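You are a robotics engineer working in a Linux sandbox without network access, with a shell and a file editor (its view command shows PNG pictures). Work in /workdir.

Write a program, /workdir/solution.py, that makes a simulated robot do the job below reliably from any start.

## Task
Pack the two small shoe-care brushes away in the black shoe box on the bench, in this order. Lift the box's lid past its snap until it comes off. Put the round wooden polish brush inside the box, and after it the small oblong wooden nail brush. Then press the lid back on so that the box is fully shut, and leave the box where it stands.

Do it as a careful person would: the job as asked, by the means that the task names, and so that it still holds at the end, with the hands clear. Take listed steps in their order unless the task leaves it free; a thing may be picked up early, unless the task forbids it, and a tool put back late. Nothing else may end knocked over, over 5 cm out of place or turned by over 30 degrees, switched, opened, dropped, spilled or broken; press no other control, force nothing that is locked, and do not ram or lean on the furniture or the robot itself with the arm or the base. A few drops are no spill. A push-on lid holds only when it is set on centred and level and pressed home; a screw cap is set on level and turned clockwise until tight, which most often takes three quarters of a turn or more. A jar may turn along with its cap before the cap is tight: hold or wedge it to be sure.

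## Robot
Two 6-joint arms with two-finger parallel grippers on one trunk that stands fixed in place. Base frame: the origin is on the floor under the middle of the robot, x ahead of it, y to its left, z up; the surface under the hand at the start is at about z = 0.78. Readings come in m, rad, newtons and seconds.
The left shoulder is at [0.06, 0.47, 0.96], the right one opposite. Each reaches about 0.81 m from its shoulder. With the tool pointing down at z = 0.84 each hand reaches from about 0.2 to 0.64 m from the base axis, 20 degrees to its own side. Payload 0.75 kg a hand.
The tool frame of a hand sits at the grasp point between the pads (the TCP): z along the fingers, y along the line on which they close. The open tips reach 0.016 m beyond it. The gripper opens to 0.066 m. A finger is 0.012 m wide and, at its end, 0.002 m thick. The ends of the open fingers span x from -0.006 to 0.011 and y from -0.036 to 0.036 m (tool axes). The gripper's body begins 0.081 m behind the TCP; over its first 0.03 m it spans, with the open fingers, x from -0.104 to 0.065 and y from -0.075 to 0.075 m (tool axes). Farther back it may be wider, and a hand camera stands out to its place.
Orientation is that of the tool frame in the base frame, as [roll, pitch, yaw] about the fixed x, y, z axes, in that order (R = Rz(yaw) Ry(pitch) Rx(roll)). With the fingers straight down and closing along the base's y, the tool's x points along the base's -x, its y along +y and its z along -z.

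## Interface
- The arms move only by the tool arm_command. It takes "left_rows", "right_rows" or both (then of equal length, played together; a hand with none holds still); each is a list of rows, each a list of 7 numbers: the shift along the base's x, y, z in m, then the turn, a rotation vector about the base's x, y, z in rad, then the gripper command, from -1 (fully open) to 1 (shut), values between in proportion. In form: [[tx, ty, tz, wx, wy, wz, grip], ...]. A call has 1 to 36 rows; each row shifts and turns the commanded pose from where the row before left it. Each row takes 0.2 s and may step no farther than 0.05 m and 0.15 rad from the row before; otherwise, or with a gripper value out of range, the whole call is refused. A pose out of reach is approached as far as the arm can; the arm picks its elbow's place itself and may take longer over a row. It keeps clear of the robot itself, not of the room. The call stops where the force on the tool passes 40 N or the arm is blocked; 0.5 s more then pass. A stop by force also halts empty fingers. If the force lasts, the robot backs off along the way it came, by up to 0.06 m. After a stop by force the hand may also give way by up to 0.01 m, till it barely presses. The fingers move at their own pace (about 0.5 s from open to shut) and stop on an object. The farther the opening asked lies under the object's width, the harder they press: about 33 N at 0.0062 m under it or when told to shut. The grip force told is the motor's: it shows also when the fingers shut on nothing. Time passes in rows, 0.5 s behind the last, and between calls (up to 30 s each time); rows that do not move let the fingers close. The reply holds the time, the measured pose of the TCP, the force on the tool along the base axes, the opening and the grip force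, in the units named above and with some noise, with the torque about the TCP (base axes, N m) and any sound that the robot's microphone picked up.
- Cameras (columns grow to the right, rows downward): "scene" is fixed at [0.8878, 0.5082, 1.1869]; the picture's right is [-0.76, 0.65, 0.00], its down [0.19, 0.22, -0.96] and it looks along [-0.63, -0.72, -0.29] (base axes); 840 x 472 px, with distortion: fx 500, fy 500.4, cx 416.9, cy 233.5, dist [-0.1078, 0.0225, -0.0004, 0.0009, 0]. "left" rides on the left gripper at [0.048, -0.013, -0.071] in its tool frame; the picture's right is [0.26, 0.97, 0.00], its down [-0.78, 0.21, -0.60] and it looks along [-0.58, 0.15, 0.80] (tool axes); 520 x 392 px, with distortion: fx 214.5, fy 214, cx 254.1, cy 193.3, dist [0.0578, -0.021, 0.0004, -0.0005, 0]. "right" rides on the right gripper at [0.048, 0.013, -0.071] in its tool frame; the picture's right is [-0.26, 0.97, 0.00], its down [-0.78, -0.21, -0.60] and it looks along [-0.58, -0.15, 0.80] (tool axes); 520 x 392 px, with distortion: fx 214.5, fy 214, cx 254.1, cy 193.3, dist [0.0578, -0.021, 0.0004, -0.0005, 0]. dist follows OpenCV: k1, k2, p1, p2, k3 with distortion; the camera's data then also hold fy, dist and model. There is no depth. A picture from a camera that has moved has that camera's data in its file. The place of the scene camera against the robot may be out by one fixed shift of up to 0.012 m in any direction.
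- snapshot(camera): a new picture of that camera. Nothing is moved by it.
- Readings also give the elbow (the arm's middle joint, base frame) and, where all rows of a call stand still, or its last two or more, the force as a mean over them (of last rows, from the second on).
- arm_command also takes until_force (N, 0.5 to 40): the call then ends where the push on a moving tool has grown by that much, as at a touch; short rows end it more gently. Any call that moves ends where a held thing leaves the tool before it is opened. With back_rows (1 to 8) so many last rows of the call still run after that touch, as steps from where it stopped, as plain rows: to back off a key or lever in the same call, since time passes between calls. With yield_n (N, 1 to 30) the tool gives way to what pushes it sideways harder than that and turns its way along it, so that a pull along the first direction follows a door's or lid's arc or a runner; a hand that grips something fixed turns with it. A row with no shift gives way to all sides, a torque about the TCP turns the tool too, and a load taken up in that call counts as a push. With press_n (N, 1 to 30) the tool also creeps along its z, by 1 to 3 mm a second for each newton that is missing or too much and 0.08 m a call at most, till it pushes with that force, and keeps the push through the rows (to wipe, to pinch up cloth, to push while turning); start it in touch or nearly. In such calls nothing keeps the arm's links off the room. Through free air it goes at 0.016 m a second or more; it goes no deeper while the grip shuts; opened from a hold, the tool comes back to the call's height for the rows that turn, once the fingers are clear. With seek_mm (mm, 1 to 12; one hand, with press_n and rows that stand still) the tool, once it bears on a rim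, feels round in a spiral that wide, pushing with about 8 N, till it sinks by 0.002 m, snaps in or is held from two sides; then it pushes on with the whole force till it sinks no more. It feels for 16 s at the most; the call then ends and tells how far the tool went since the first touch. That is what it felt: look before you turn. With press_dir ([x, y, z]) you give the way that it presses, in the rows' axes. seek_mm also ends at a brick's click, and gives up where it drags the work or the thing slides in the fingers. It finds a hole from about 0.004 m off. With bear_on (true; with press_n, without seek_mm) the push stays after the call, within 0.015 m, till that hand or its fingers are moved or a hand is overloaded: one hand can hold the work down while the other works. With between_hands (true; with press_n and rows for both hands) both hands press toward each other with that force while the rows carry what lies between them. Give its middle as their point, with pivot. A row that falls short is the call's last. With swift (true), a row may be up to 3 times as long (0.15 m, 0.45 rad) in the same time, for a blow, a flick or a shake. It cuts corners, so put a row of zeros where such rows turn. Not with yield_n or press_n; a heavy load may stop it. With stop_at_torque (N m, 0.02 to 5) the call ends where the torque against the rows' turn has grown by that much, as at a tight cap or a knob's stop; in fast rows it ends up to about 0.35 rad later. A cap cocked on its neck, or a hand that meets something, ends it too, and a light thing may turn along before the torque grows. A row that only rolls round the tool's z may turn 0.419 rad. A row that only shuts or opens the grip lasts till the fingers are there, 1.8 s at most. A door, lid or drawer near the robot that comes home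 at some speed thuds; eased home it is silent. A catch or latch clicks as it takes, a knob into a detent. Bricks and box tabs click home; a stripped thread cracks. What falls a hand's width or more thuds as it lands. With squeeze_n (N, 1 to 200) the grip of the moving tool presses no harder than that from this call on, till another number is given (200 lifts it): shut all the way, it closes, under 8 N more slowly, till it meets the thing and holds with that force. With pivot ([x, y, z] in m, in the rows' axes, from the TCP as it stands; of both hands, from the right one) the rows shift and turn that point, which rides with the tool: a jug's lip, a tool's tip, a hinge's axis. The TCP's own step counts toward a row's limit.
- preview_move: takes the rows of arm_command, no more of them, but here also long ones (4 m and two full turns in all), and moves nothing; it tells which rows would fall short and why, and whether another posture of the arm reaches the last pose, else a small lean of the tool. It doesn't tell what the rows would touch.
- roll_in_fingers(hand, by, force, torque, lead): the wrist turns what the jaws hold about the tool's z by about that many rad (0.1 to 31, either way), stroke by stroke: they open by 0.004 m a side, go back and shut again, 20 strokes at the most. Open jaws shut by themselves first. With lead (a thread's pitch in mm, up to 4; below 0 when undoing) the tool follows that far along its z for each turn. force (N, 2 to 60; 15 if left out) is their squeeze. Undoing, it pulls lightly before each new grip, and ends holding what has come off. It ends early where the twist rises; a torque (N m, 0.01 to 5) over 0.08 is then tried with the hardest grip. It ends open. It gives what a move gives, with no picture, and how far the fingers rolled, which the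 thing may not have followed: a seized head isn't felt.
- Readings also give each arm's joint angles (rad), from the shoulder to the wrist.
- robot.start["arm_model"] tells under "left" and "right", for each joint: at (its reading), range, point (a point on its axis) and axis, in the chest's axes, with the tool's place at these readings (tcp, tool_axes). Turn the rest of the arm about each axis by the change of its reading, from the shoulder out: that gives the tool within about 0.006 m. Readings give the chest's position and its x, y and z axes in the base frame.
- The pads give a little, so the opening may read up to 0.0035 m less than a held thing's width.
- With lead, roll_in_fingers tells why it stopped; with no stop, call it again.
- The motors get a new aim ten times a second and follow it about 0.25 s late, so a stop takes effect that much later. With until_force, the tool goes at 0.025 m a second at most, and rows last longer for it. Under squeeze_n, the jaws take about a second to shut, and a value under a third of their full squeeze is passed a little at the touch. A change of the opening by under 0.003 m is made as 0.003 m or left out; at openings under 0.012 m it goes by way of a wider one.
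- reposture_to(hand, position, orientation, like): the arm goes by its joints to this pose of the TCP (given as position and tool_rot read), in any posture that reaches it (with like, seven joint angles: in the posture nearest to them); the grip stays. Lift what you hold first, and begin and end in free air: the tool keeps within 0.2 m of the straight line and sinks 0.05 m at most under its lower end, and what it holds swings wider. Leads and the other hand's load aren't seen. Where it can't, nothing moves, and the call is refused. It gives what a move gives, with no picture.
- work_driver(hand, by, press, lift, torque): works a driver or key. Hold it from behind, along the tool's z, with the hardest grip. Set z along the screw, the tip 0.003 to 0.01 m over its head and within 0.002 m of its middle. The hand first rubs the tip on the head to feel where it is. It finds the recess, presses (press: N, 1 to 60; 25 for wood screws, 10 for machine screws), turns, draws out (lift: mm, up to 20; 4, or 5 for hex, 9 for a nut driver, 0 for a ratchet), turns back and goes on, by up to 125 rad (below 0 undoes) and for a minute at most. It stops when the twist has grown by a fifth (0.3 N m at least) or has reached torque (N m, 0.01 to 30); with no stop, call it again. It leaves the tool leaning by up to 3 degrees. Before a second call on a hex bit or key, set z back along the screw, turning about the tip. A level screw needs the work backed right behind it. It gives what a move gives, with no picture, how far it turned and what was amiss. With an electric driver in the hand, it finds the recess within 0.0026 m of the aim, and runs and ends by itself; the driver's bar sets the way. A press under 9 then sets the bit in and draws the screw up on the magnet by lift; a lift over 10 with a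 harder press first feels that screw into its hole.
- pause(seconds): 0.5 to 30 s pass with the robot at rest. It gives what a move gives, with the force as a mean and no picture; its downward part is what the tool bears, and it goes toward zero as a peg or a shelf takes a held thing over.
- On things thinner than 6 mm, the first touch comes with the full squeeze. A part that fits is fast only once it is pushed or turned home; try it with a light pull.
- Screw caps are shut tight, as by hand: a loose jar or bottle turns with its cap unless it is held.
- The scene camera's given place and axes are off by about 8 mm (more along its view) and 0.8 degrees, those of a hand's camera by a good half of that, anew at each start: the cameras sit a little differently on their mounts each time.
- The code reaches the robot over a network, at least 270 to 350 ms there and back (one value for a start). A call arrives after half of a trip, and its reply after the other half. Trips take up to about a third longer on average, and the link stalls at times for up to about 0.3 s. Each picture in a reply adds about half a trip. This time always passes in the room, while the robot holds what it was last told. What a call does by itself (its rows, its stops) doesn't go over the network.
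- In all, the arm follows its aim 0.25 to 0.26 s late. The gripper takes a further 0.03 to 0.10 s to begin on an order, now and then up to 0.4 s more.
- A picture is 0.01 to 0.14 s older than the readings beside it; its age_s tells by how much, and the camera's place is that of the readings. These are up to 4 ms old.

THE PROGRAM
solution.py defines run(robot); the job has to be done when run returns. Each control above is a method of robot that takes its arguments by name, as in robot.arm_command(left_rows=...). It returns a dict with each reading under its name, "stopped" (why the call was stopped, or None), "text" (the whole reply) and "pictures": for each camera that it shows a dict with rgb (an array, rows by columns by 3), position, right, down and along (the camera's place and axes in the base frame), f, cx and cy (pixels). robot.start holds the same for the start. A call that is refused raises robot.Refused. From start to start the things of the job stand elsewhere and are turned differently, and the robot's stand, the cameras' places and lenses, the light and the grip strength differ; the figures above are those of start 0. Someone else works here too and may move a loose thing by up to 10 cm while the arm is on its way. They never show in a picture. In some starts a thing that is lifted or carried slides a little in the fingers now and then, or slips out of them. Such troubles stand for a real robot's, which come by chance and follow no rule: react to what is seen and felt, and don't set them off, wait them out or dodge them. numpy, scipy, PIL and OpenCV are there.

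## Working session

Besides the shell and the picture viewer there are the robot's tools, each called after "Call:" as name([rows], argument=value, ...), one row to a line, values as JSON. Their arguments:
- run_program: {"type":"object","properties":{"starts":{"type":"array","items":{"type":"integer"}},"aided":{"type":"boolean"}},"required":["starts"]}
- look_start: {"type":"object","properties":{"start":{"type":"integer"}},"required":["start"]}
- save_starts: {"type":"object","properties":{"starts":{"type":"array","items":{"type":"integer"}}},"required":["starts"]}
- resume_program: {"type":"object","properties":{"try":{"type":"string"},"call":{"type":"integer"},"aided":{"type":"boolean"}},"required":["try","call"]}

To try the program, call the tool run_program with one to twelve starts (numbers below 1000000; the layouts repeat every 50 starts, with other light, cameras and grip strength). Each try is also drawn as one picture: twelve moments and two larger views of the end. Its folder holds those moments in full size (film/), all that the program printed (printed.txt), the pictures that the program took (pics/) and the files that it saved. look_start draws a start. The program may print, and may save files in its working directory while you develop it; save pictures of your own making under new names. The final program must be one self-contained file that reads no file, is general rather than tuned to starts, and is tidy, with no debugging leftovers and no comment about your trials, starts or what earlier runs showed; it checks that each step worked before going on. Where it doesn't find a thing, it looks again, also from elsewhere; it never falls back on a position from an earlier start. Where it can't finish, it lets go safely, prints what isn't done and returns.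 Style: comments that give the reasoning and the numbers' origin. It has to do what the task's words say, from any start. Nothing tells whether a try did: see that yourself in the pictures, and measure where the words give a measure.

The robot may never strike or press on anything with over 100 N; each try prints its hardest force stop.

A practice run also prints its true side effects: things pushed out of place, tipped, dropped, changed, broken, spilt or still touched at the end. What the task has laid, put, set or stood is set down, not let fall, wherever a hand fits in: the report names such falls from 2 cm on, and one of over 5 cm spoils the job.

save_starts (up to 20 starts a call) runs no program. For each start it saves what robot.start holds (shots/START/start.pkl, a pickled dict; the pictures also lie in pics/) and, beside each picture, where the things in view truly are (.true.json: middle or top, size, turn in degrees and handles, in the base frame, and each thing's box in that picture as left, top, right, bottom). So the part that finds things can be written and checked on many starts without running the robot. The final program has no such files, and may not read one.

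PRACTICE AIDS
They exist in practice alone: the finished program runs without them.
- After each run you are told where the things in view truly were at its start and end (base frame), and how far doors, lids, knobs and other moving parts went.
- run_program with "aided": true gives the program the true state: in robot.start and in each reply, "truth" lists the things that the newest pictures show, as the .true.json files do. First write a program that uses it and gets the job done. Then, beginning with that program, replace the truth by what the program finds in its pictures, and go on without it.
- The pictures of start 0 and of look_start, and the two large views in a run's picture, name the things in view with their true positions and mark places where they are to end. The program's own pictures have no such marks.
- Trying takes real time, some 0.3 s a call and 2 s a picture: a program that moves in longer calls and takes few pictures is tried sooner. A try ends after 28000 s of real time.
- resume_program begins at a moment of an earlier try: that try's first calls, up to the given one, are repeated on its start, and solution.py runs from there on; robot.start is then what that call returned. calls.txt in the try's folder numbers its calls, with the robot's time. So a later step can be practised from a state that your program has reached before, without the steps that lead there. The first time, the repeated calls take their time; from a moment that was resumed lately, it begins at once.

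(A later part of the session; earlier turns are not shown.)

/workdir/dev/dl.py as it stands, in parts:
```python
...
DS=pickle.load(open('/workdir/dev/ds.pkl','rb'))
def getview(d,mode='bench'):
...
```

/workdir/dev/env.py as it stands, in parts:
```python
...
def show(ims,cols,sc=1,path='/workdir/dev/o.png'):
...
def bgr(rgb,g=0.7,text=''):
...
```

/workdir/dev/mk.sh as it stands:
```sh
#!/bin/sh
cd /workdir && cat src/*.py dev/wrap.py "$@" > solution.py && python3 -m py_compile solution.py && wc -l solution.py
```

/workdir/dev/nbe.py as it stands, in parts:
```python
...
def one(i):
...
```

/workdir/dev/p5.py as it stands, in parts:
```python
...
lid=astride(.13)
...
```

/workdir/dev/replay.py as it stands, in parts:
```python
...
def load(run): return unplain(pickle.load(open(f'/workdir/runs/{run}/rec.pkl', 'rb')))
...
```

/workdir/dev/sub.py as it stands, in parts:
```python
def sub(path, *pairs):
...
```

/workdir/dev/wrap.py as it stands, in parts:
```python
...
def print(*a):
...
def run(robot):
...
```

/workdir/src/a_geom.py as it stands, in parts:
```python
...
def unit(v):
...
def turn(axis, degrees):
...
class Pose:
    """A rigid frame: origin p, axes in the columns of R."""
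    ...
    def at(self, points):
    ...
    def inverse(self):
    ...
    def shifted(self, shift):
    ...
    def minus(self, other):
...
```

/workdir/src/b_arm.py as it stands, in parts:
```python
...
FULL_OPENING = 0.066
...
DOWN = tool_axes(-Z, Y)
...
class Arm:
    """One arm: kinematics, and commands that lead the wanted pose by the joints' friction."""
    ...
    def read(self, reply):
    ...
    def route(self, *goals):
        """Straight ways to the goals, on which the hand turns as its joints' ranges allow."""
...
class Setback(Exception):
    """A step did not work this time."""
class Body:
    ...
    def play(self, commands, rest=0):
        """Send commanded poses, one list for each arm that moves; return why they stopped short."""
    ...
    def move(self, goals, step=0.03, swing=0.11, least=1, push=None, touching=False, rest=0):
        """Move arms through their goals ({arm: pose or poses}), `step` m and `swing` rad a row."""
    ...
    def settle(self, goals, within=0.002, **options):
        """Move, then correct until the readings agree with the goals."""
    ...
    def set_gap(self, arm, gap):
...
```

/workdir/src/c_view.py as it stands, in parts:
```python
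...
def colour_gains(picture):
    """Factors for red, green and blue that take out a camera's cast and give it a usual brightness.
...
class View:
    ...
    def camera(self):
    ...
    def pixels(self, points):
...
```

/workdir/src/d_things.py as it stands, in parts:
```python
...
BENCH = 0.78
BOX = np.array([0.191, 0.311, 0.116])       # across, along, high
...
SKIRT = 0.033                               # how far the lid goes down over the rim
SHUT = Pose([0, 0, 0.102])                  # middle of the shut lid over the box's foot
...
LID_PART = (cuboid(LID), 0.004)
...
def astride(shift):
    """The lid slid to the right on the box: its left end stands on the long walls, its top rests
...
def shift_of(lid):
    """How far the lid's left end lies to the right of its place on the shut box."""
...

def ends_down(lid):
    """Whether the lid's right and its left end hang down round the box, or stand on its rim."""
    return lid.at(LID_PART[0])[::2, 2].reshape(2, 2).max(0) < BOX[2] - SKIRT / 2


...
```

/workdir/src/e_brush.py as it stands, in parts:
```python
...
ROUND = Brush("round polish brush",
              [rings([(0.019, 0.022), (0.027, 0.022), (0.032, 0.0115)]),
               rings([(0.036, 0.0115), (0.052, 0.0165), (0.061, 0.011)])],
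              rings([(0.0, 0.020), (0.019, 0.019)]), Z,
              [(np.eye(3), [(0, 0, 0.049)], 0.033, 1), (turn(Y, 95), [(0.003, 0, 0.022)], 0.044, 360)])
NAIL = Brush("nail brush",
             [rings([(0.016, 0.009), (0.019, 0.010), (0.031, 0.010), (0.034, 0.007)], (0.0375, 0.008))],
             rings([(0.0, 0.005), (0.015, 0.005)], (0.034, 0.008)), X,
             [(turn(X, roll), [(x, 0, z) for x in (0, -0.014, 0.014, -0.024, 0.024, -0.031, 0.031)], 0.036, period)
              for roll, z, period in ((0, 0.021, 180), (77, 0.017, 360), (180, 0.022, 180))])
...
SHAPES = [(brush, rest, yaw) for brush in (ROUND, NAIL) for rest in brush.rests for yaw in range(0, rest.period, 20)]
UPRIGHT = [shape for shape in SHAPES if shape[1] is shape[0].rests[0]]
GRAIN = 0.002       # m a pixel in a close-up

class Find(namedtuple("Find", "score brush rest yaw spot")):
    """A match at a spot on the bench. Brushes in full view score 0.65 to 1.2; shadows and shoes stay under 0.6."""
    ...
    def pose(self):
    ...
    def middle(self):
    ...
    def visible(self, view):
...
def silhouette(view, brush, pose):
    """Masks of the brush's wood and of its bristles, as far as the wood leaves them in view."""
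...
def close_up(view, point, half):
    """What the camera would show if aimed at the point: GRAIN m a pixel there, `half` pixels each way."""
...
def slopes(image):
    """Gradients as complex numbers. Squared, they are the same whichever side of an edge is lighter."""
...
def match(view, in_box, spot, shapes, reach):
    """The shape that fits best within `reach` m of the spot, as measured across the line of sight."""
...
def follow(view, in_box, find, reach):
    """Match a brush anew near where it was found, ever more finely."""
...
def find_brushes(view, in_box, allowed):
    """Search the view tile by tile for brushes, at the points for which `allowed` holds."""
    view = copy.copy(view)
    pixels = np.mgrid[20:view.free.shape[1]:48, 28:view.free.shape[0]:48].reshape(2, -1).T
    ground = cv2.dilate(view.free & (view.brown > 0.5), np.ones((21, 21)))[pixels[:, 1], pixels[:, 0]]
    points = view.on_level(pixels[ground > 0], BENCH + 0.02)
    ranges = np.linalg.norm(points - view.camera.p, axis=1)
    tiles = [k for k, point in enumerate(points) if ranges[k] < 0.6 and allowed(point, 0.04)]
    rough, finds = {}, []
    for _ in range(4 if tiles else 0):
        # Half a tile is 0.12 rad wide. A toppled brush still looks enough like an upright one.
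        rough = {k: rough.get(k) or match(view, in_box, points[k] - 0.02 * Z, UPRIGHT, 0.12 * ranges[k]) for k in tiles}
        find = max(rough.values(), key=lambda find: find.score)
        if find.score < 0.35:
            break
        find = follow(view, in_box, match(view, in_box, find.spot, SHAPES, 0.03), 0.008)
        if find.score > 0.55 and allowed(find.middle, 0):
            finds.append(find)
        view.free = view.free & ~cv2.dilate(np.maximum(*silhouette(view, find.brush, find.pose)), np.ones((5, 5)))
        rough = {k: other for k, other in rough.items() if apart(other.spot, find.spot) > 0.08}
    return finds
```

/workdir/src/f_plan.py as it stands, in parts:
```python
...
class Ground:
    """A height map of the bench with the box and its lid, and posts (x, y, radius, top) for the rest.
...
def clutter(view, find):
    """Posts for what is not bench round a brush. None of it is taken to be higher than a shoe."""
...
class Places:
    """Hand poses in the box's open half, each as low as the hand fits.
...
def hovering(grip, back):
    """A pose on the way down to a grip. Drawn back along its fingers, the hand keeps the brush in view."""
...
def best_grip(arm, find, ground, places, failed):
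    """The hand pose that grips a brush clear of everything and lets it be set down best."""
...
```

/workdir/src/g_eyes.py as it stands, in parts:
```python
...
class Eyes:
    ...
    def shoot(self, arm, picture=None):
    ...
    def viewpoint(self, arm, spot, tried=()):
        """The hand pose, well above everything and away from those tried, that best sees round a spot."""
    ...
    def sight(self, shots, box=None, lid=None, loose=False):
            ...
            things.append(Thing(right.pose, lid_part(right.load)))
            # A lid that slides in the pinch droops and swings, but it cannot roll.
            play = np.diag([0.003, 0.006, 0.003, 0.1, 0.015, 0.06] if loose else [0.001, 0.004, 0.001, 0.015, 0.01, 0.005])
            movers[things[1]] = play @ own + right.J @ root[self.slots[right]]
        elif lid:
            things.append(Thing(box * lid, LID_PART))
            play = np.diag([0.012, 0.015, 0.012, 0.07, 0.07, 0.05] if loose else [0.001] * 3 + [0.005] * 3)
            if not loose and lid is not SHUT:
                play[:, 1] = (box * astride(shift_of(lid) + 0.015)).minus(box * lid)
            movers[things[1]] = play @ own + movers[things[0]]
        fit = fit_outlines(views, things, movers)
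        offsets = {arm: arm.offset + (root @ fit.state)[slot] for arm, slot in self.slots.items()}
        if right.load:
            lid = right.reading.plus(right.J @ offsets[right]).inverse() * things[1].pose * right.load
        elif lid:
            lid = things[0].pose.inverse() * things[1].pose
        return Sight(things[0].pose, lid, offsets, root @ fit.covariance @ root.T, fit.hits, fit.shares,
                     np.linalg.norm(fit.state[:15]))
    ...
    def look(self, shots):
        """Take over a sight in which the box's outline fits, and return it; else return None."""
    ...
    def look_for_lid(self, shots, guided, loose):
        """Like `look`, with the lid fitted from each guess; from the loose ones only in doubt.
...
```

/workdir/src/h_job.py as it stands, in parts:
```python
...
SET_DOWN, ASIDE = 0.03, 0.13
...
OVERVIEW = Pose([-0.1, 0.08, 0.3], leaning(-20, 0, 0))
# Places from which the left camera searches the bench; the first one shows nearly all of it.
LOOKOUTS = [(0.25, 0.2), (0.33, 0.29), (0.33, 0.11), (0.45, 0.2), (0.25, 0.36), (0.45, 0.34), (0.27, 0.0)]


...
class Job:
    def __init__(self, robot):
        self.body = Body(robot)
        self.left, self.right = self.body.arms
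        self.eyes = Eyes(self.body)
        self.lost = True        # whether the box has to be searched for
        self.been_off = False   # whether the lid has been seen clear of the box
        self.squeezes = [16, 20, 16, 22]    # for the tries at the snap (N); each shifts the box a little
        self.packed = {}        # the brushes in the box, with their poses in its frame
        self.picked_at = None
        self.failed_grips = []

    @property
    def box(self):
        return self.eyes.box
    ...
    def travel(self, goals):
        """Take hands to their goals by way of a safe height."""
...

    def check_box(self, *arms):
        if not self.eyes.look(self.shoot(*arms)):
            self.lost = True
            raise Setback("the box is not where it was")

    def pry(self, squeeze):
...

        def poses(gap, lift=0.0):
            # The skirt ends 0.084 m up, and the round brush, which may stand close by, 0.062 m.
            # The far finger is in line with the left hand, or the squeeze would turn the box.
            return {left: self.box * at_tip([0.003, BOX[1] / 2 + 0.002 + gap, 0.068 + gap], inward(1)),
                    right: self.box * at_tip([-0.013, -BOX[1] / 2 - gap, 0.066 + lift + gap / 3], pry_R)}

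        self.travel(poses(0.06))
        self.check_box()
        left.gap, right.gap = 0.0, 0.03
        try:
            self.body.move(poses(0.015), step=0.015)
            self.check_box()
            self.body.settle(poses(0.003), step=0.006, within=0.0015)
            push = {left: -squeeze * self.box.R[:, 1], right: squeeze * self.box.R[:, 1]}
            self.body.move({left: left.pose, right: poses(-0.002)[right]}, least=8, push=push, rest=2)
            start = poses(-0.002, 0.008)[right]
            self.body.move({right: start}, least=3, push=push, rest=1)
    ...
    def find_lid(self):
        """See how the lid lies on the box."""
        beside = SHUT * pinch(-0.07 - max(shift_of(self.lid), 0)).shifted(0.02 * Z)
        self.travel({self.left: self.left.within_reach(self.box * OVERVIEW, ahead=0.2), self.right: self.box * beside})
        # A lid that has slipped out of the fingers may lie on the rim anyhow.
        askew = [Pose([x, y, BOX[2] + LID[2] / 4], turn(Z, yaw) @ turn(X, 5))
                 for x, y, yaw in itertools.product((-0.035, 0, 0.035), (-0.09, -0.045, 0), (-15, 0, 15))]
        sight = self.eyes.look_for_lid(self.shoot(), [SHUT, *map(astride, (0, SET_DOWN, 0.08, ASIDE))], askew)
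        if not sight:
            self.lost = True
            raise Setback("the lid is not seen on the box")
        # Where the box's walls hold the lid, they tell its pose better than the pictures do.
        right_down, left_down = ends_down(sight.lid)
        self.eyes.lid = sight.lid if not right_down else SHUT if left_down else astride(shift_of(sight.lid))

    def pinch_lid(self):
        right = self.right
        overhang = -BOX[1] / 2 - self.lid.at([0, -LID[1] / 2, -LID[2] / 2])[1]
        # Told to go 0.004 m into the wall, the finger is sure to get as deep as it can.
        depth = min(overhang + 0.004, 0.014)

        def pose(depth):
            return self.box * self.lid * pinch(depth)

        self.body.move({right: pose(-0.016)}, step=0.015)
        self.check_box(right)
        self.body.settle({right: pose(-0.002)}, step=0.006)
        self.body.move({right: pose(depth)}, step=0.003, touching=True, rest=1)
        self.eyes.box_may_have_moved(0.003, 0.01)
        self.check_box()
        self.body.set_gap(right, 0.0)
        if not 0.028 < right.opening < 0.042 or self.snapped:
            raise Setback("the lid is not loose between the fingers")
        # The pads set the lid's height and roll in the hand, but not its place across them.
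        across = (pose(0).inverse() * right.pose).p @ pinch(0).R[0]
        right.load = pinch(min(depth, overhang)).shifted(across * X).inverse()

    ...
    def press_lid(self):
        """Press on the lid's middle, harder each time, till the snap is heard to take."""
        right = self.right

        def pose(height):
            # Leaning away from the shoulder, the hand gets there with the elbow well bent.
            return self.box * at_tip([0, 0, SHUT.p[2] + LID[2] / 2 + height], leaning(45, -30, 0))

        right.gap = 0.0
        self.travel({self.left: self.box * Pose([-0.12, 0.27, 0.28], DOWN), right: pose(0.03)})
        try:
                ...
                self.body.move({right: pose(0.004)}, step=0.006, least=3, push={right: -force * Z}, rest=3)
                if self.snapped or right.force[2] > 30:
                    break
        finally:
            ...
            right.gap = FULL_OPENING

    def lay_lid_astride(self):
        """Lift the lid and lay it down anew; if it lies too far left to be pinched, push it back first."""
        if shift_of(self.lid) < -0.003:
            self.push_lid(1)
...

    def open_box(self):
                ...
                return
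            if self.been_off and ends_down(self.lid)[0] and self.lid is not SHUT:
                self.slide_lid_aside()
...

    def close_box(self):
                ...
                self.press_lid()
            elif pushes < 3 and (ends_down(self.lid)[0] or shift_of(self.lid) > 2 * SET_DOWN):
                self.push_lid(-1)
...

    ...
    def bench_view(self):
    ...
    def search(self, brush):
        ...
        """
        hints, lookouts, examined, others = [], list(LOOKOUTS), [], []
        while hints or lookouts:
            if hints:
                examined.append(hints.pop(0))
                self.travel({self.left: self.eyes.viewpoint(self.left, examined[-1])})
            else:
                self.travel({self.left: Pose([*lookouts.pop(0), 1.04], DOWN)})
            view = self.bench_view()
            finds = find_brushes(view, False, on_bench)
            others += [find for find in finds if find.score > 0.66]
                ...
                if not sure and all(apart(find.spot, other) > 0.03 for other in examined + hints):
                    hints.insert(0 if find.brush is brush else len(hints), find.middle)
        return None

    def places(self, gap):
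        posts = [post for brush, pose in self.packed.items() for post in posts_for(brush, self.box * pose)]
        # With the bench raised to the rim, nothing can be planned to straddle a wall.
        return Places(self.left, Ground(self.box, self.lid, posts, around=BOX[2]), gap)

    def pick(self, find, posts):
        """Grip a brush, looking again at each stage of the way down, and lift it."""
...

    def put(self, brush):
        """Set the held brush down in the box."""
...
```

```bash
cd /workdir; cat dev/sub.py; cat dev/p5.py; cat > /tmp/ed.py <<'EOF'
from sub import s1 as sub
# --- lid states
sub('d_things', '''def ends_down(lid):
    """Whether the lid's right and its left end hang down round the box, or stand on its rim."""
    return lid.at(LID_PART[0])[::2, 2].reshape(2, 2).max(0) < BOX[2] - SKIRT / 2
''', '''def lies_like(lid, pose):
    """Whether the lid's corners are all within about a third of a skirt of where that pose has them."""
    return np.linalg.norm(lid.at(LID_PART[0]) - pose.at(LID_PART[0]), axis=1).max() < 0.012


def lies_astride(lid):
    return lies_like(lid, astride(shift_of(lid)))
''')
sub('g_eyes', '''                play[:, 1] = (box * astride(shift_of(lid) + 0.015)).minus(box * lid)
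''', '''                shift = max(shift_of(lid), 0)
                play[:, 1] = (box * astride(shift + 0.015)).minus(box * astride(shift))
''')
sub('h_job', '''        sight = self.eyes.look_for_lid(self.shoot(), [SHUT, *map(astride, (0, SET_DOWN, 0.08, ASIDE))], askew)
''', '''        half_turn = Pose(R=turn(Z, 180))
        guided = [SHUT, *map(astride, (0, SET_DOWN, 0.08, ASIDE)), half_turn * astride(0.01) * half_turn, self.lid]
        sight = self.eyes.look_for_lid(self.shoot(), guided, askew)
''')
sub('h_job', '''        right_down, left_down = ends_down(sight.lid)
        self.eyes.lid = sight.lid if not right_down else SHUT if left_down else astride(shift_of(sight.lid))
''', '''        self.eyes.lid = next(pose for pose in (SHUT, astride(shift_of(sight.lid)), sight.lid)
                             if lies_like(sight.lid, pose))
''')
sub('h_job', '''        self.check_box(right)
        self.body.settle({right: pose(-0.002)}''', '''        self.check_box()
        self.body.settle({right: pose(-0.002)}''')
sub('h_job', '''    def check_box(self, *arms):
        if not self.eyes.look(self.shoot(*arms)):''', '''    def check_box(self):
        if not self.eyes.look(self.shoot()):''')
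sub('h_job', '''        """Lift the lid and lay it down anew; if it lies too far left to be pinched, push it back first."""
        if shift_of(self.lid) < -0.003:''', '''        """Lift the lid and lay it down anew; if its right end stands up on the rim, push it over first."""
        if shift_of(self.lid) < -0.003 or self.lid.R[2, 1] < -0.05:''')
sub('h_job', '''            if self.been_off and ends_down(self.lid)[0] and self.lid is not SHUT:''', '''            if self.been_off and lies_astride(self.lid):''')
sub('h_job', '''(ends_down(self.lid)[0] or shift_of''', '''(lies_astride(self.lid) or shift_of''')
sub('h_job', '''                if self.snapped or right.force[2] > 30:
''', '''                # The snap takes from about 8 N on; some more makes sure that the lid is right down.
                if right.force[2] > (14 if self.snapped else 30):
''')
# --- search
sub('e_brush', '''UPRIGHT = [shape for shape in SHAPES if shape[1] is shape[0].rests[0]]
''', '''# These few do for a first search: on its side or back, the nail brush looks much as it does upright.
ROUGH = [(brush, rest, yaw) for brush, rest, yaw in SHAPES if rest is brush.rests[0] or brush is ROUND and yaw % 60 == 0]
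''')
sub('e_brush', '''        # Half a tile is 0.12 rad wide. A toppled brush still looks enough like an upright one.
        rough = {k: rough.get(k) or match(view, in_box, points[k] - 0.02 * Z, UPRIGHT, 0.12 * ranges[k]) for k in tiles}
''', '''        # Half a tile is 0.12 rad wide.
        rough = {k: rough.get(k) or match(view, in_box, points[k] - 0.02 * Z, ROUGH, 0.12 * ranges[k]) for k in tiles}
''')
sub('h_job', '''# Places from which the left camera searches the bench; the first one shows nearly all of it.
LOOKOUTS = [(0.25, 0.2), (0.33, 0.29), (0.33, 0.11), (0.45, 0.2), (0.25, 0.36), (0.45, 0.34), (0.27, 0.0)]
''', '''# Where it sees nearly all of the bench to the left of the box, and spots all over that part (in
# the box's frame) for closer looks.
LOOKOUT = Pose([0.25, 0.2, 1.04], DOWN)
SPOTS = [(0.12, 0.24), (-0.06, 0.24), (0.1, 0.42), (-0.12, 0.4), (0.19, 0.08), (-0.18, 0.1), (0.0, 0.55)]
''')
sub('h_job', '''        hints, lookouts, examined, others = [], list(LOOKOUTS), [], []
        while hints or lookouts:
            if hints:
                examined.append(hints.pop(0))
                self.travel({self.left: self.eyes.viewpoint(self.left, examined[-1])})
            else:
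                self.travel({self.left: Pose([*lookouts.pop(0), 1.04], DOWN)})
            view = self.bench_view()
''', '''        hints, examined, others = [], [], []
        # Scattered a little, the spots give each search other views.
        spots = [self.box.at([*self.random.normal(spot, 0.02), 0.02]) for spot in SPOTS]
        self.travel({self.left: LOOKOUT})
        while True:
            view = self.bench_view()
''')
sub('h_job', '''                    hints.insert(0 if find.brush is brush else len(hints), find.middle)
        return None
''', '''                    hints.insert(0 if find.brush is brush else len(hints), find.middle)
            if not (hints or spots):
                return None
            examined.append((hints or spots).pop(0))
            self.travel({self.left: self.eyes.viewpoint(self.left, examined[-1])})
''')
sub('h_job', '''        self.failed_grips = []

''', '''        self.failed_grips = []
        self.random = np.random.default_rng(0)

''')
EOF
cd dev; PYTHONPATH=. python3 /tmp/ed.py; grep -n "ends_down\|UPRIGHT\|LOOKOUTS" ../src/*.py
```

```text
def sub(path, *pairs):
    s=open('/workdir/'+path).read()
    for a,b in pairs:
        assert s.count(a)==1,(path,a,s.count(a))
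        s=s.replace(a,b)
    open('/workdir/'+path,'w').write(s)
def s1(name,a,b): sub('src/'+name+'.py',(a,b))
exec(open('/workdir/dev/env.py').read())
def desc(h):
    z=h.R[:,2]; return '%s lean%2.0f'%(np.round(h.p,3),np.degrees(np.arccos(-z[2])))
lid=astride(.13)
arm=Arm('left',pickle.load(open(f'shots/15/start.pkl','rb')))
for bx in ((.46,-.1),(.51,-.15)):
  box=Pose([*bx,BENCH]); P=Places(arm,Ground(box,lid,[],BOX[2]),.048)
  for B,xy in ((ROUND,(.683,.092)),(ROUND,(.70,.08)),(ROUND,(.72,.08)),(ROUND,(.74,.08)),(ROUND,(.75,.2)),(ROUND,(.66,.0)),(NAIL,(.65,.1)),(NAIL,(.68,.1))):
    F=Find(1,B,B.rests[0],40,np.array([*xy,BENCH])); h=best_grip(arm,F,Ground(box,lid,[]),P,[])
    if h is None: print(xy,B.name,'%.3f'%np.hypot(xy[0]-.06,xy[1]-.47),'NONE'); continue
    held=h.inverse()*F.pose; pl=P.best(B,held); bp=pl*held
    print(xy,'%.3f'%np.hypot(xy[0]-.06,xy[1]-.47),B.name[:5],'grip',desc(h),'bend %.2f'%arm.bend(h.p,h.R),'place',desc(box.inverse()*pl),'fall %.3f tilt %.0f'%(bp.at(B.middle)[2]-.783-B.middle[2],np.degrees(np.arccos(min(1,bp.R[2,2])))))
```

```bash
cd /workdir; export OMP_NUM_THREADS=1 OPENBLAS_NUM_THREADS=1; cat > dev/p9.py <<'EOF'
exec(open('/workdir/dev/env.py').read())
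lid=astride(.13)
arm=Arm('left',pickle.load(open(f'shots/15/start.pkl','rb')))
box=Pose([.46,-.1,BENCH]); P=Places(arm,Ground(box,lid,[],BOX[2]),.048); P.varied=P.varied[:100]; G=Ground(box,lid,[])
d=unit([.6,-.33]); rad=np.degrees(np.arctan2(d[1],d[0]))
B,rest=(ROUND,ROUND.rests[1]) if sys.argv[1]=='r' else (NAIL,NAIL.rests[0]._replace(grips=NAIL.rests[0].grips[:1]))
for rel in range(0,91,15):
    o=[]
    for r in np.arange(.6,.8,.01):
        F=Find(1,B,rest,rad+rel,np.array([*(arm.shoulder[:2]+r*d),BENCH]))
        if best_grip(arm,F,G,P,[]) is None: break
    print(B.name,rel,'%.2f'%(r-.01),flush=True)
EOF
python3 dev/p9.py r & python3 dev/p9.py n > /tmp/n.txt; wait; cat /tmp/n.txt
```

```text
round polish brush 0 0.75
round polish brush 15 0.75
round polish brush 30 0.75
round polish brush 45 0.72
round polish brush 60 0.71
round polish brush 75 0.65
round polish brush 90 0.64
nail brush 0 0.74
nail brush 15 0.74
nail brush 30 0.75
nail brush 45 0.74
nail brush 60 0.71
nail brush 75 0.67
nail brush 90 0.65
```

```bash
cd /workdir; python3 - <<'EOF'
s=open('src/h_job.py').read()
a=s.index('    def pick(self, find, posts):'); b=s.index('    def put(self, brush):')
new='''    def plan_grip(self, find, posts, guessed, places):
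        """The best grip, and by how many degrees the closing fingers will turn the brush."""
        # A far brush that lies crosswise can only be gripped askew, and then at its middle.
        central = find._replace(rest=find.rest._replace(grips=find.rest.grips[:1]))
        # Clutter is only guessed from its outline, so it must not rule out every grip.
        for skew, others in itertools.product((0, -30, 30), (posts + guessed, posts)):
            turned = central._replace(yaw=find.yaw + skew) if skew else find
            grip = best_grip(self.left, turned, Ground(self.box, self.lid, others), places, self.failed_grips)
            if grip:
                return grip, skew
        raise Setback(f"the {find.brush.name} cannot be reached")

    def see_again(self, find):
        """Look at a brush from nearer by; return the view and the bettered find."""
        view = self.bench_view()
        new = follow(view, False, find, 0.025)
        # A picture tells nothing along its line of sight, so the least shift that fits it is
        # taken. The hand's height is about twice as sure as its place over the bench.
        weights = np.array([1, 1, 2])
        ray, shift = unit(weights * (new.middle - view.camera.p)), weights * (new.spot - find.spot)
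        shift = (shift - ray * (ray @ shift)) / weights
        # Bare bench scores up to 0.45; a brush against a busy background, from 0.5.
        if new.score < 0.47 * max(new.visible(view), 0.5) or np.linalg.norm(shift) > 0.015:
            raise Setback(f"the {find.brush.name} is not where it was")
        return view, new._replace(spot=find.spot + shift)

    def pick(self, find, posts):
        """Grip a brush, looking again at each stage of the way down, and lift it."""
        left, width = self.left, find.rest.width
        places = self.places(width + 0.012)
        grip, _ = self.plan_grip(find, posts, [], places)
        try:
            self.travel({left: hovering(grip, 0.055)})
            view, find = self.see_again(find)
            grip, skew = self.plan_grip(find, posts, clutter(view, find), places)
            self.body.move({left: left.route(hovering(grip, 0.025))}, step=0.015)
            _, close = self.see_again(find)
            grip = grip.shifted(close.middle - find.middle)
            left.gap = FULL_OPENING if skew else min(width + 0.024, FULL_OPENING)
            self.body.settle({left: [hovering(grip, 0.0), grip]}, step=0.008, within=0.003)
            self.body.set_gap(left, 0.0)
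            if abs(left.opening - width) > 0.008:
                self.body.set_gap(left, FULL_OPENING)
                raise Setback(f"the fingers missed the {find.brush.name}")
            left.load, self.picked_at = left.pose.inverse() * close._replace(yaw=close.yaw + skew).pose, left.pose
            self.body.move({left: left.pose.shifted(0.04 * Z)}, step=0.012)
        except Setback:
            self.failed_grips.append(grip)
            raise

'''
open('src/h_job.py','w').write(s[:a]+new+s[b:])
EOF
sh dev/mk.sh; sed -n 1,200p dev/nbe.py; cat dev/dl.py dev/ds.py | head -70
```

```text
1874 solution.py
exec(open('/workdir/dev/dl.py').read())
cv2.setNumThreads(1)
import multiprocessing as mp
def inbox_view(d):
    v,box=getview(d); return any(t['inbox'] for t in d['truth'].values()) and over_box(box,v.on_level([[290,130]],BENCH+.03)[0])
def one(i):
    d=DS[i]; mode='box' if inbox_view(d) else 'bench'; v,box=getview(d,mode); t0=time.time()
    if mode=='box': F=find_brushes(v,True,lambda p,m:over_box(box,p,m))
    else: F=find_brushes(v,False,lambda p,m:0.22-m<p[0]<0.8+m and -0.3-m<p[1]<0.55+m)
    t0=time.time()-t0; rows=[]
    for f in F:
        key='R' if f.brush is ROUND else 'N'; ds={kk:apart(t['p'],f.spot) for kk,t in d['truth'].items()}; k=[r is f.rest for r in f.brush.rests].index(True)
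        kk=min(ds,key=ds.get) if ds else None
        lab='T' if ds.get(key,1)<0.025 and (k==0)==(d['truth'][key]['tilt']<30) else 'O' if kk and ds[kk]<0.05 else 'F'
        rows.append(dict(i=i,mode=mode,s=f.score,spot=f.spot+.02*Z,yaw=f.yaw,terms=np.zeros(1),key=key,k=k,lab=lab,err=ds.get(key,1),dist=np.linalg.norm(f.middle-v.camera.p),vis=f.visible(v)))
    want=[]; rng=np.random.default_rng(i)
    for key,t in d['truth'].items():
        b=ROUND if key=='R' else NAIL
        if t['inbox']!=(mode=='box'): continue
        f=Find(0,b,b.rests[0],t['yaw'],t['p'][:2]); w=dict(i=i,mode=mode,key=key,vis=f.visible(v),dist=np.linalg.norm(t['p']-v.camera.p))
        if mode=='bench' and w['dist']<.2 and w['vis']>.3 and t['tilt']<20:
            g=follow(v,False,f,.03); w['track']=(g.score,g.visible(v),apart(g.spot,f.spot)); w['gone']=[]
            for a in rng.uniform(0,6.3,4):
                h=f._replace(spot=f.spot+.1*np.array([np.cos(a),np.sin(a),0]))
                if h.visible(v)>.6 and all(apart(h.spot,o['p'])>.08 for o in d['truth'].values()):
                    g=follow(v,False,h,.03); w['gone'].append((g.score,g.visible(v)))
        want.append(w)
    return rows,want,t0
if __name__=='__main__':
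    exec(sys.argv[2] if len(sys.argv)>2 else '')
    with mp.Pool(2) as p: R=p.map(one,range(0,len(DS),int(sys.argv[1])),4)
    pickle.dump(R,open('/tmp/nb.pkl','wb')); print('time',np.mean([r[2] for r in R]))
exec(open('/workdir/dev/env.py').read())
DS=pickle.load(open('/workdir/dev/ds.pkl','rb'))
def getview(d,mode='bench'):
    v=View(d['pic'],Pose(*d['pose']),Pose(*d['mount'])); v.free=np.unpackbits(d['free']).reshape(v.free.shape)
    box,lid=Pose(*d['box']),Pose(*d['lid'])
    v.cover((box*lid).at(LID_PART[0]),3)
    if mode=='bench': v.cover(box.at(BOX_PART[0]),3)
    else: v.free&=v.mask(box.at(cuboid([*BOX[:2]-0.016,0],BOX[2]*Z)),1)
    return v,box
def crop(v,p,im,size=120,half=0.06):
    u=v.pixels(p); r=max(int(half*v.K[0,0]/np.linalg.norm(p-v.camera.p)),8)
    M=np.array([[size/2/r,0,size/2-u[0]*size/2/r],[0,size/2/r,size/2-u[1]*size/2/r]])
    return cv2.warpAffine(im,M,(size,size),flags=cv2.INTER_LINEAR)
# build dev/ds.pkl: labelled left-camera views
exec(open('/workdir/dev/replay.py').read())
import os
out=[]
if os.path.exists('/workdir/dev/ds.pkl'): out=pickle.load(open('/workdir/dev/ds.pkl','rb'))
done={d['run'] for d in out}
for run in sorted(os.listdir('/workdir/runs')):
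    if run<'020' or run in done or not os.path.exists(f'/workdir/runs/{run}/rec.pkl'): continue
    log_=open(f'/workdir/runs/{run}/log.txt').read().split('\n')
    ns={int(l.split()[0][1:]) for l in log_ if '   brushes' in l}
    collect='find_lid' not in ''.join(log_) and not any('pry' in l for l in log_)
    for r in load(run):
        if len(r['shots'])!=1 or r['shots'][0]['arm']!='left' or not(collect or r['n'] in ns): continue
        if 'shoe box' not in r['truth']: continue
        e,shots,k=rebuild(r)
        s=e.sight(shots)
        if s.fits(0,10): e.believe(s)
        v=e.view(shots[0]); T=r['truth']; b=T['shoe box']
        tb=Pose([*b['centre'][:2],BENCH],turn(Z,b['yaw']+90)); M=e.box*tb.inverse()
        tr={}
        for n,key in (('round polish brush','R'),('nail brush','N')):
            if n in T: tr[key]=dict(p=M.at(T[n]['centre']),yaw=T[n]['yaw']+np.degrees(log(M.R)[2]),tilt=T[n]['tilt'],inbox=bool(over_box(tb,np.array(T[n]['centre']))))
        pic={k:x for k,x in shots[0].picture.items()}
        out.append(dict(run=run,n=r['n'],pic=pic,pose=(v.pose.p,v.pose.R),mount=(v.mount.p,v.mount.R),free=np.packbits(v.free),box=(e.box.p,e.box.R),lid=(e.lid.p,e.lid.R),truth=tr))
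pickle.dump(out,open('/workdir/dev/ds.pkl','wb')); print(len(out))
```

```bash
cd /workdir; export OMP_NUM_THREADS=1 OPENBLAS_NUM_THREADS=1; cat dev/nbs.py; python3 - <<'EOF'
s=open('dev/ds.py').read()
s=s.replace("    for r in load(run):\n","    R_=load(run); G={sh['arm']:colour_gains(sh['picture']) for sh in R_[0]['shots']}\n    for r in R_:\n        for sh in r['shots']: sh['picture']=dict(sh['picture'],gains=G[sh['arm']])\n")
s=s.replace("if run<'020' or","if run<'024' or run[:3] in('027','029') or")
open('dev/ds.py','w').write(s)
s=open('dev/nbe.py').read()
s=s.replace("t['p'][:2]); w=","np.array([*t['p'][:2],BENCH])); w=").replace("if mode=='bench' and w['dist']<.2","if 0 and mode=='bench' and w['dist']<.2")
open('dev/nbe.py','w').write(s)
EOF
mv dev/ds.pkl dev/ds_old.pkl; time python3 dev/ds.py
```

```text
import pickle,numpy as np,sys
np.set_printoptions(precision=2,suppress=True,linewidth=200)
R=pickle.load(open('/tmp/nb.pkl','rb'))
for mode in ('bench','box'):
  for key in 'RN':
    T=[];miss=[];conf=[];TT=[]
    for rows,want,_ in R:
        for w in want:
            if w['mode']==mode and w['key']==key and w['vis']>.75 and w['dist']<.55:
                t=[r for r in rows if r['lab']=='T' and r['key']==key]
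                if not t: miss.append(w['i']); continue
                T.append((t[0]['s'],w['i'])); TT.append(t[0]['terms'])
                if any(r['lab']=='O' and r['s']>t[0]['s'] and np.linalg.norm((r['spot']-t[0]['spot'])[:2])<.04 for r in rows): conf.append(w['i'])
    F=sorted([(r['s'],r['i'],r['k']) for rows,_,_ in R for r in rows if r['mode']==mode and r['key']==key and r['lab']=='F'],reverse=True)
    T.sort()
    print(mode,key,'n',len(T),'median %.2f'%np.median([t[0] for t in T]) if T else '','miss',miss[:12],'conf',conf[:12])
    print('  low ',' '.join('%.2f:%d'%t for t in T[:8])); print('  false',' '.join('%.2f:%d/%d'%t for t in F[:8]))
for key in 'RN':
    W=[w for _,want,_ in R for w in want if w['key']==key and 'track' in w]
    print(key,'track',len(W),' '.join('%.2f/v%.2f/%.0fmm:%d'%(*w['track'][:2],1000*w['track'][2],w['i']) for w in sorted(W,key=lambda w:w['track'][0])[:7]))
    print('  gone',' '.join('%.2f/v%.2f:%d'%g for g in sorted([(*g,w['i']) for w in W for g in w['gone']],reverse=True)[:8]))
1045
real	1m6.660s
user	1m2.418s
sys	0m3.106s
```

```bash
cd /workdir; export OMP_NUM_THREADS=1 OPENBLAS_NUM_THREADS=1; time timeout 570 python3 dev/nbe.py 2 && python3 dev/nbs.py
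```

```text
<string>:760: RuntimeWarning: invalid value encountered in divide
<string>:759: RuntimeWarning: invalid value encountered in divide

real	9m30.028s
user	0m0.559s
sys	0m0.447s
```

```bash
cd /workdir; export OMP_NUM_THREADS=1 OPENBLAS_NUM_THREADS=1; pkill -f nbe.py; python3 - <<'EOF'
s=open('dev/nbe.py').read()
s=s.replace("def one(i):\n","def one(i):\n    import warnings\n    with warnings.catch_warnings(record=True) as w:\n        warnings.simplefilter('always'); r=one_(i)\n    if w: print('warn',i,DS[i]['run'],DS[i]['n'],w[0].message,flush=True)\n    return r\ndef one_(i):\n")
open('dev/nbe.py','w').write(s)
EOF
time python3 dev/nbe.py 2 && python3 dev/nbs.py
```

```text
warn 150 025_start6 104 invalid value encountered in divide
Still running in the background as job /tmp/bash_jobs.1000/845c7577ee27 (pid 11573).
```

```bash
cat /tmp/bash_jobs.1000/845c7577ee27/stdout | cut -c1-220
```

```text
warn 150 025_start6 104 invalid value encountered in divide
time 3.259344926527764
bench R n 228 median 0.94 miss [46, 962, 966] conf []
  low  0.58:126 0.60:186 0.65:472 0.71:970 0.71:802 0.75:830 0.75:724 0.77:394
  false 
bench N n 233 median 1.13 miss [134, 148, 150, 154, 158, 168, 172, 176, 238, 252, 272, 348] conf [890]
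  low  0.60:136 0.61:160 0.66:140 0.67:164 0.68:890 0.75:202 0.78:980 0.79:686
  false 0.58:724/0 0.57:726/0 0.56:34/0 0.56:726/0
box R n 49 median 1.04 miss [128, 226] conf []
  low  0.67:660 0.71:464 0.77:722 0.80:400 0.83:696 0.84:198 0.86:612 0.90:384
  false 
box N n 25 median 0.85 miss [226, 588, 722] conf []
  low  0.59:798 0.69:612 0.70:622 0.73:578 0.76:254 0.78:122 0.80:696 0.81:400
  false 0.59:198/0 0.58:542/0 0.56:712/0
R track 0 
  gone 
N track 0 
  gone 
```

```bash
cd /workdir; export OMP_NUM_THREADS=1 OPENBLAS_NUM_THREADS=1; cat > /tmp/v.py <<'EOF'
exec(open('/workdir/dev/dl.py').read())
ims=[]
for i in map(int,sys.argv[1:]):
    d=DS[i]; v,box=getview(d); im=bgr(v.rgb,.7,'%d %s %d'%(i,d['run'],d['n']))
    for k,t in d['truth'].items(): cv2.circle(im,tuple(v.pixels(t['p']).astype(int).tolist()),22,(0,255,0) if k=='R' else (255,0,255),1)
    ims.append(im)
show(ims,4,.7)
EOF
python3 /tmp/v.py 46 962 966 238 252 272 348 128 226 588 722 150
```

```text
(no output)
```

View /workdir/dev/o.png

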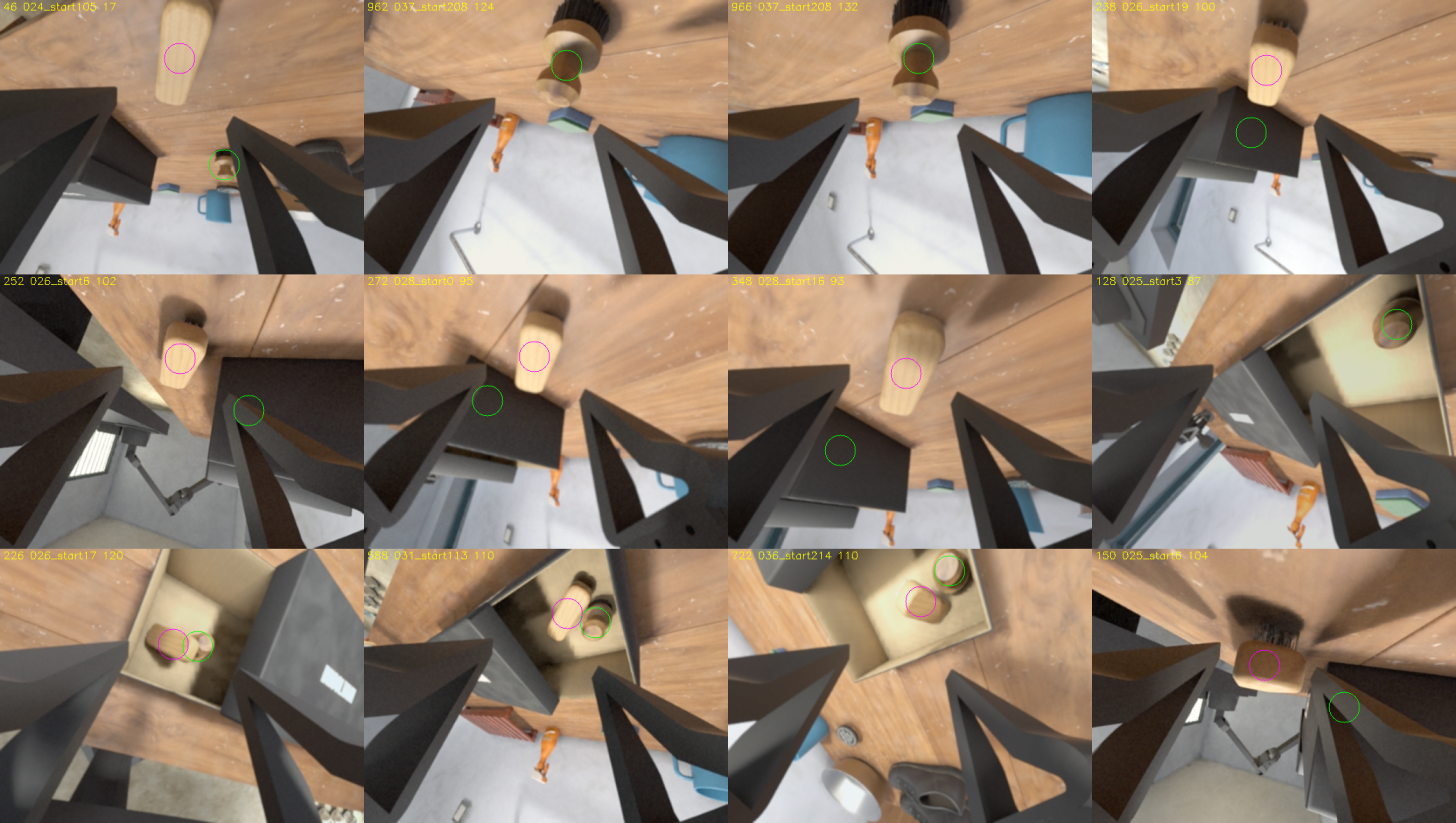

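```bash
cd /workdir; cat > /tmp/ed.py <<'EOF'
from sub import s1 as sub
sub('e_brush', '''    edge, bristles = edge / np.abs(edge).sum(), bristles / (bristles.sum() + 0.1 * wood.sum())
    wood, around = wood / wood.sum(), around / around.sum()
''', '''    edge, bristles, wood, around = (weights / max(total, 1) for weights, total in (
        (edge, np.abs(edge).sum()), (bristles, bristles.sum() + 0.1 * wood.sum()), (wood, wood.sum()), (around, around.sum())))
''')
sub('h_job', '''            except (Setback, self.body.robot.Refused) as setback:''', '''            except (Setback, self.body.robot.Refused, np.linalg.LinAlgError, cv2.error) as setback:''')
EOF
cd dev; PYTHONPATH=. python3 /tmp/ed.py; cd ..; python3 - <<'EOF'
exec(open('/workdir/dev/dl.py').read())
v,box=getview(DS[0]); f=Find(0,ROUND,ROUND.rests[0],0,DS[0]['truth']['R']['p']-.03*Z); c=close_up(v,f.spot,50); m=silhouette(c,ROUND,f.pose); own=cv2.GaussianBlur(np.float32(m[0]|m[1]),(0,0),.8); print((np.abs(slopes(own))**2).sum())
EOF
sh dev/mk.sh dev/x_slip.py
```

```text
27.66188
1913 solution.py
```

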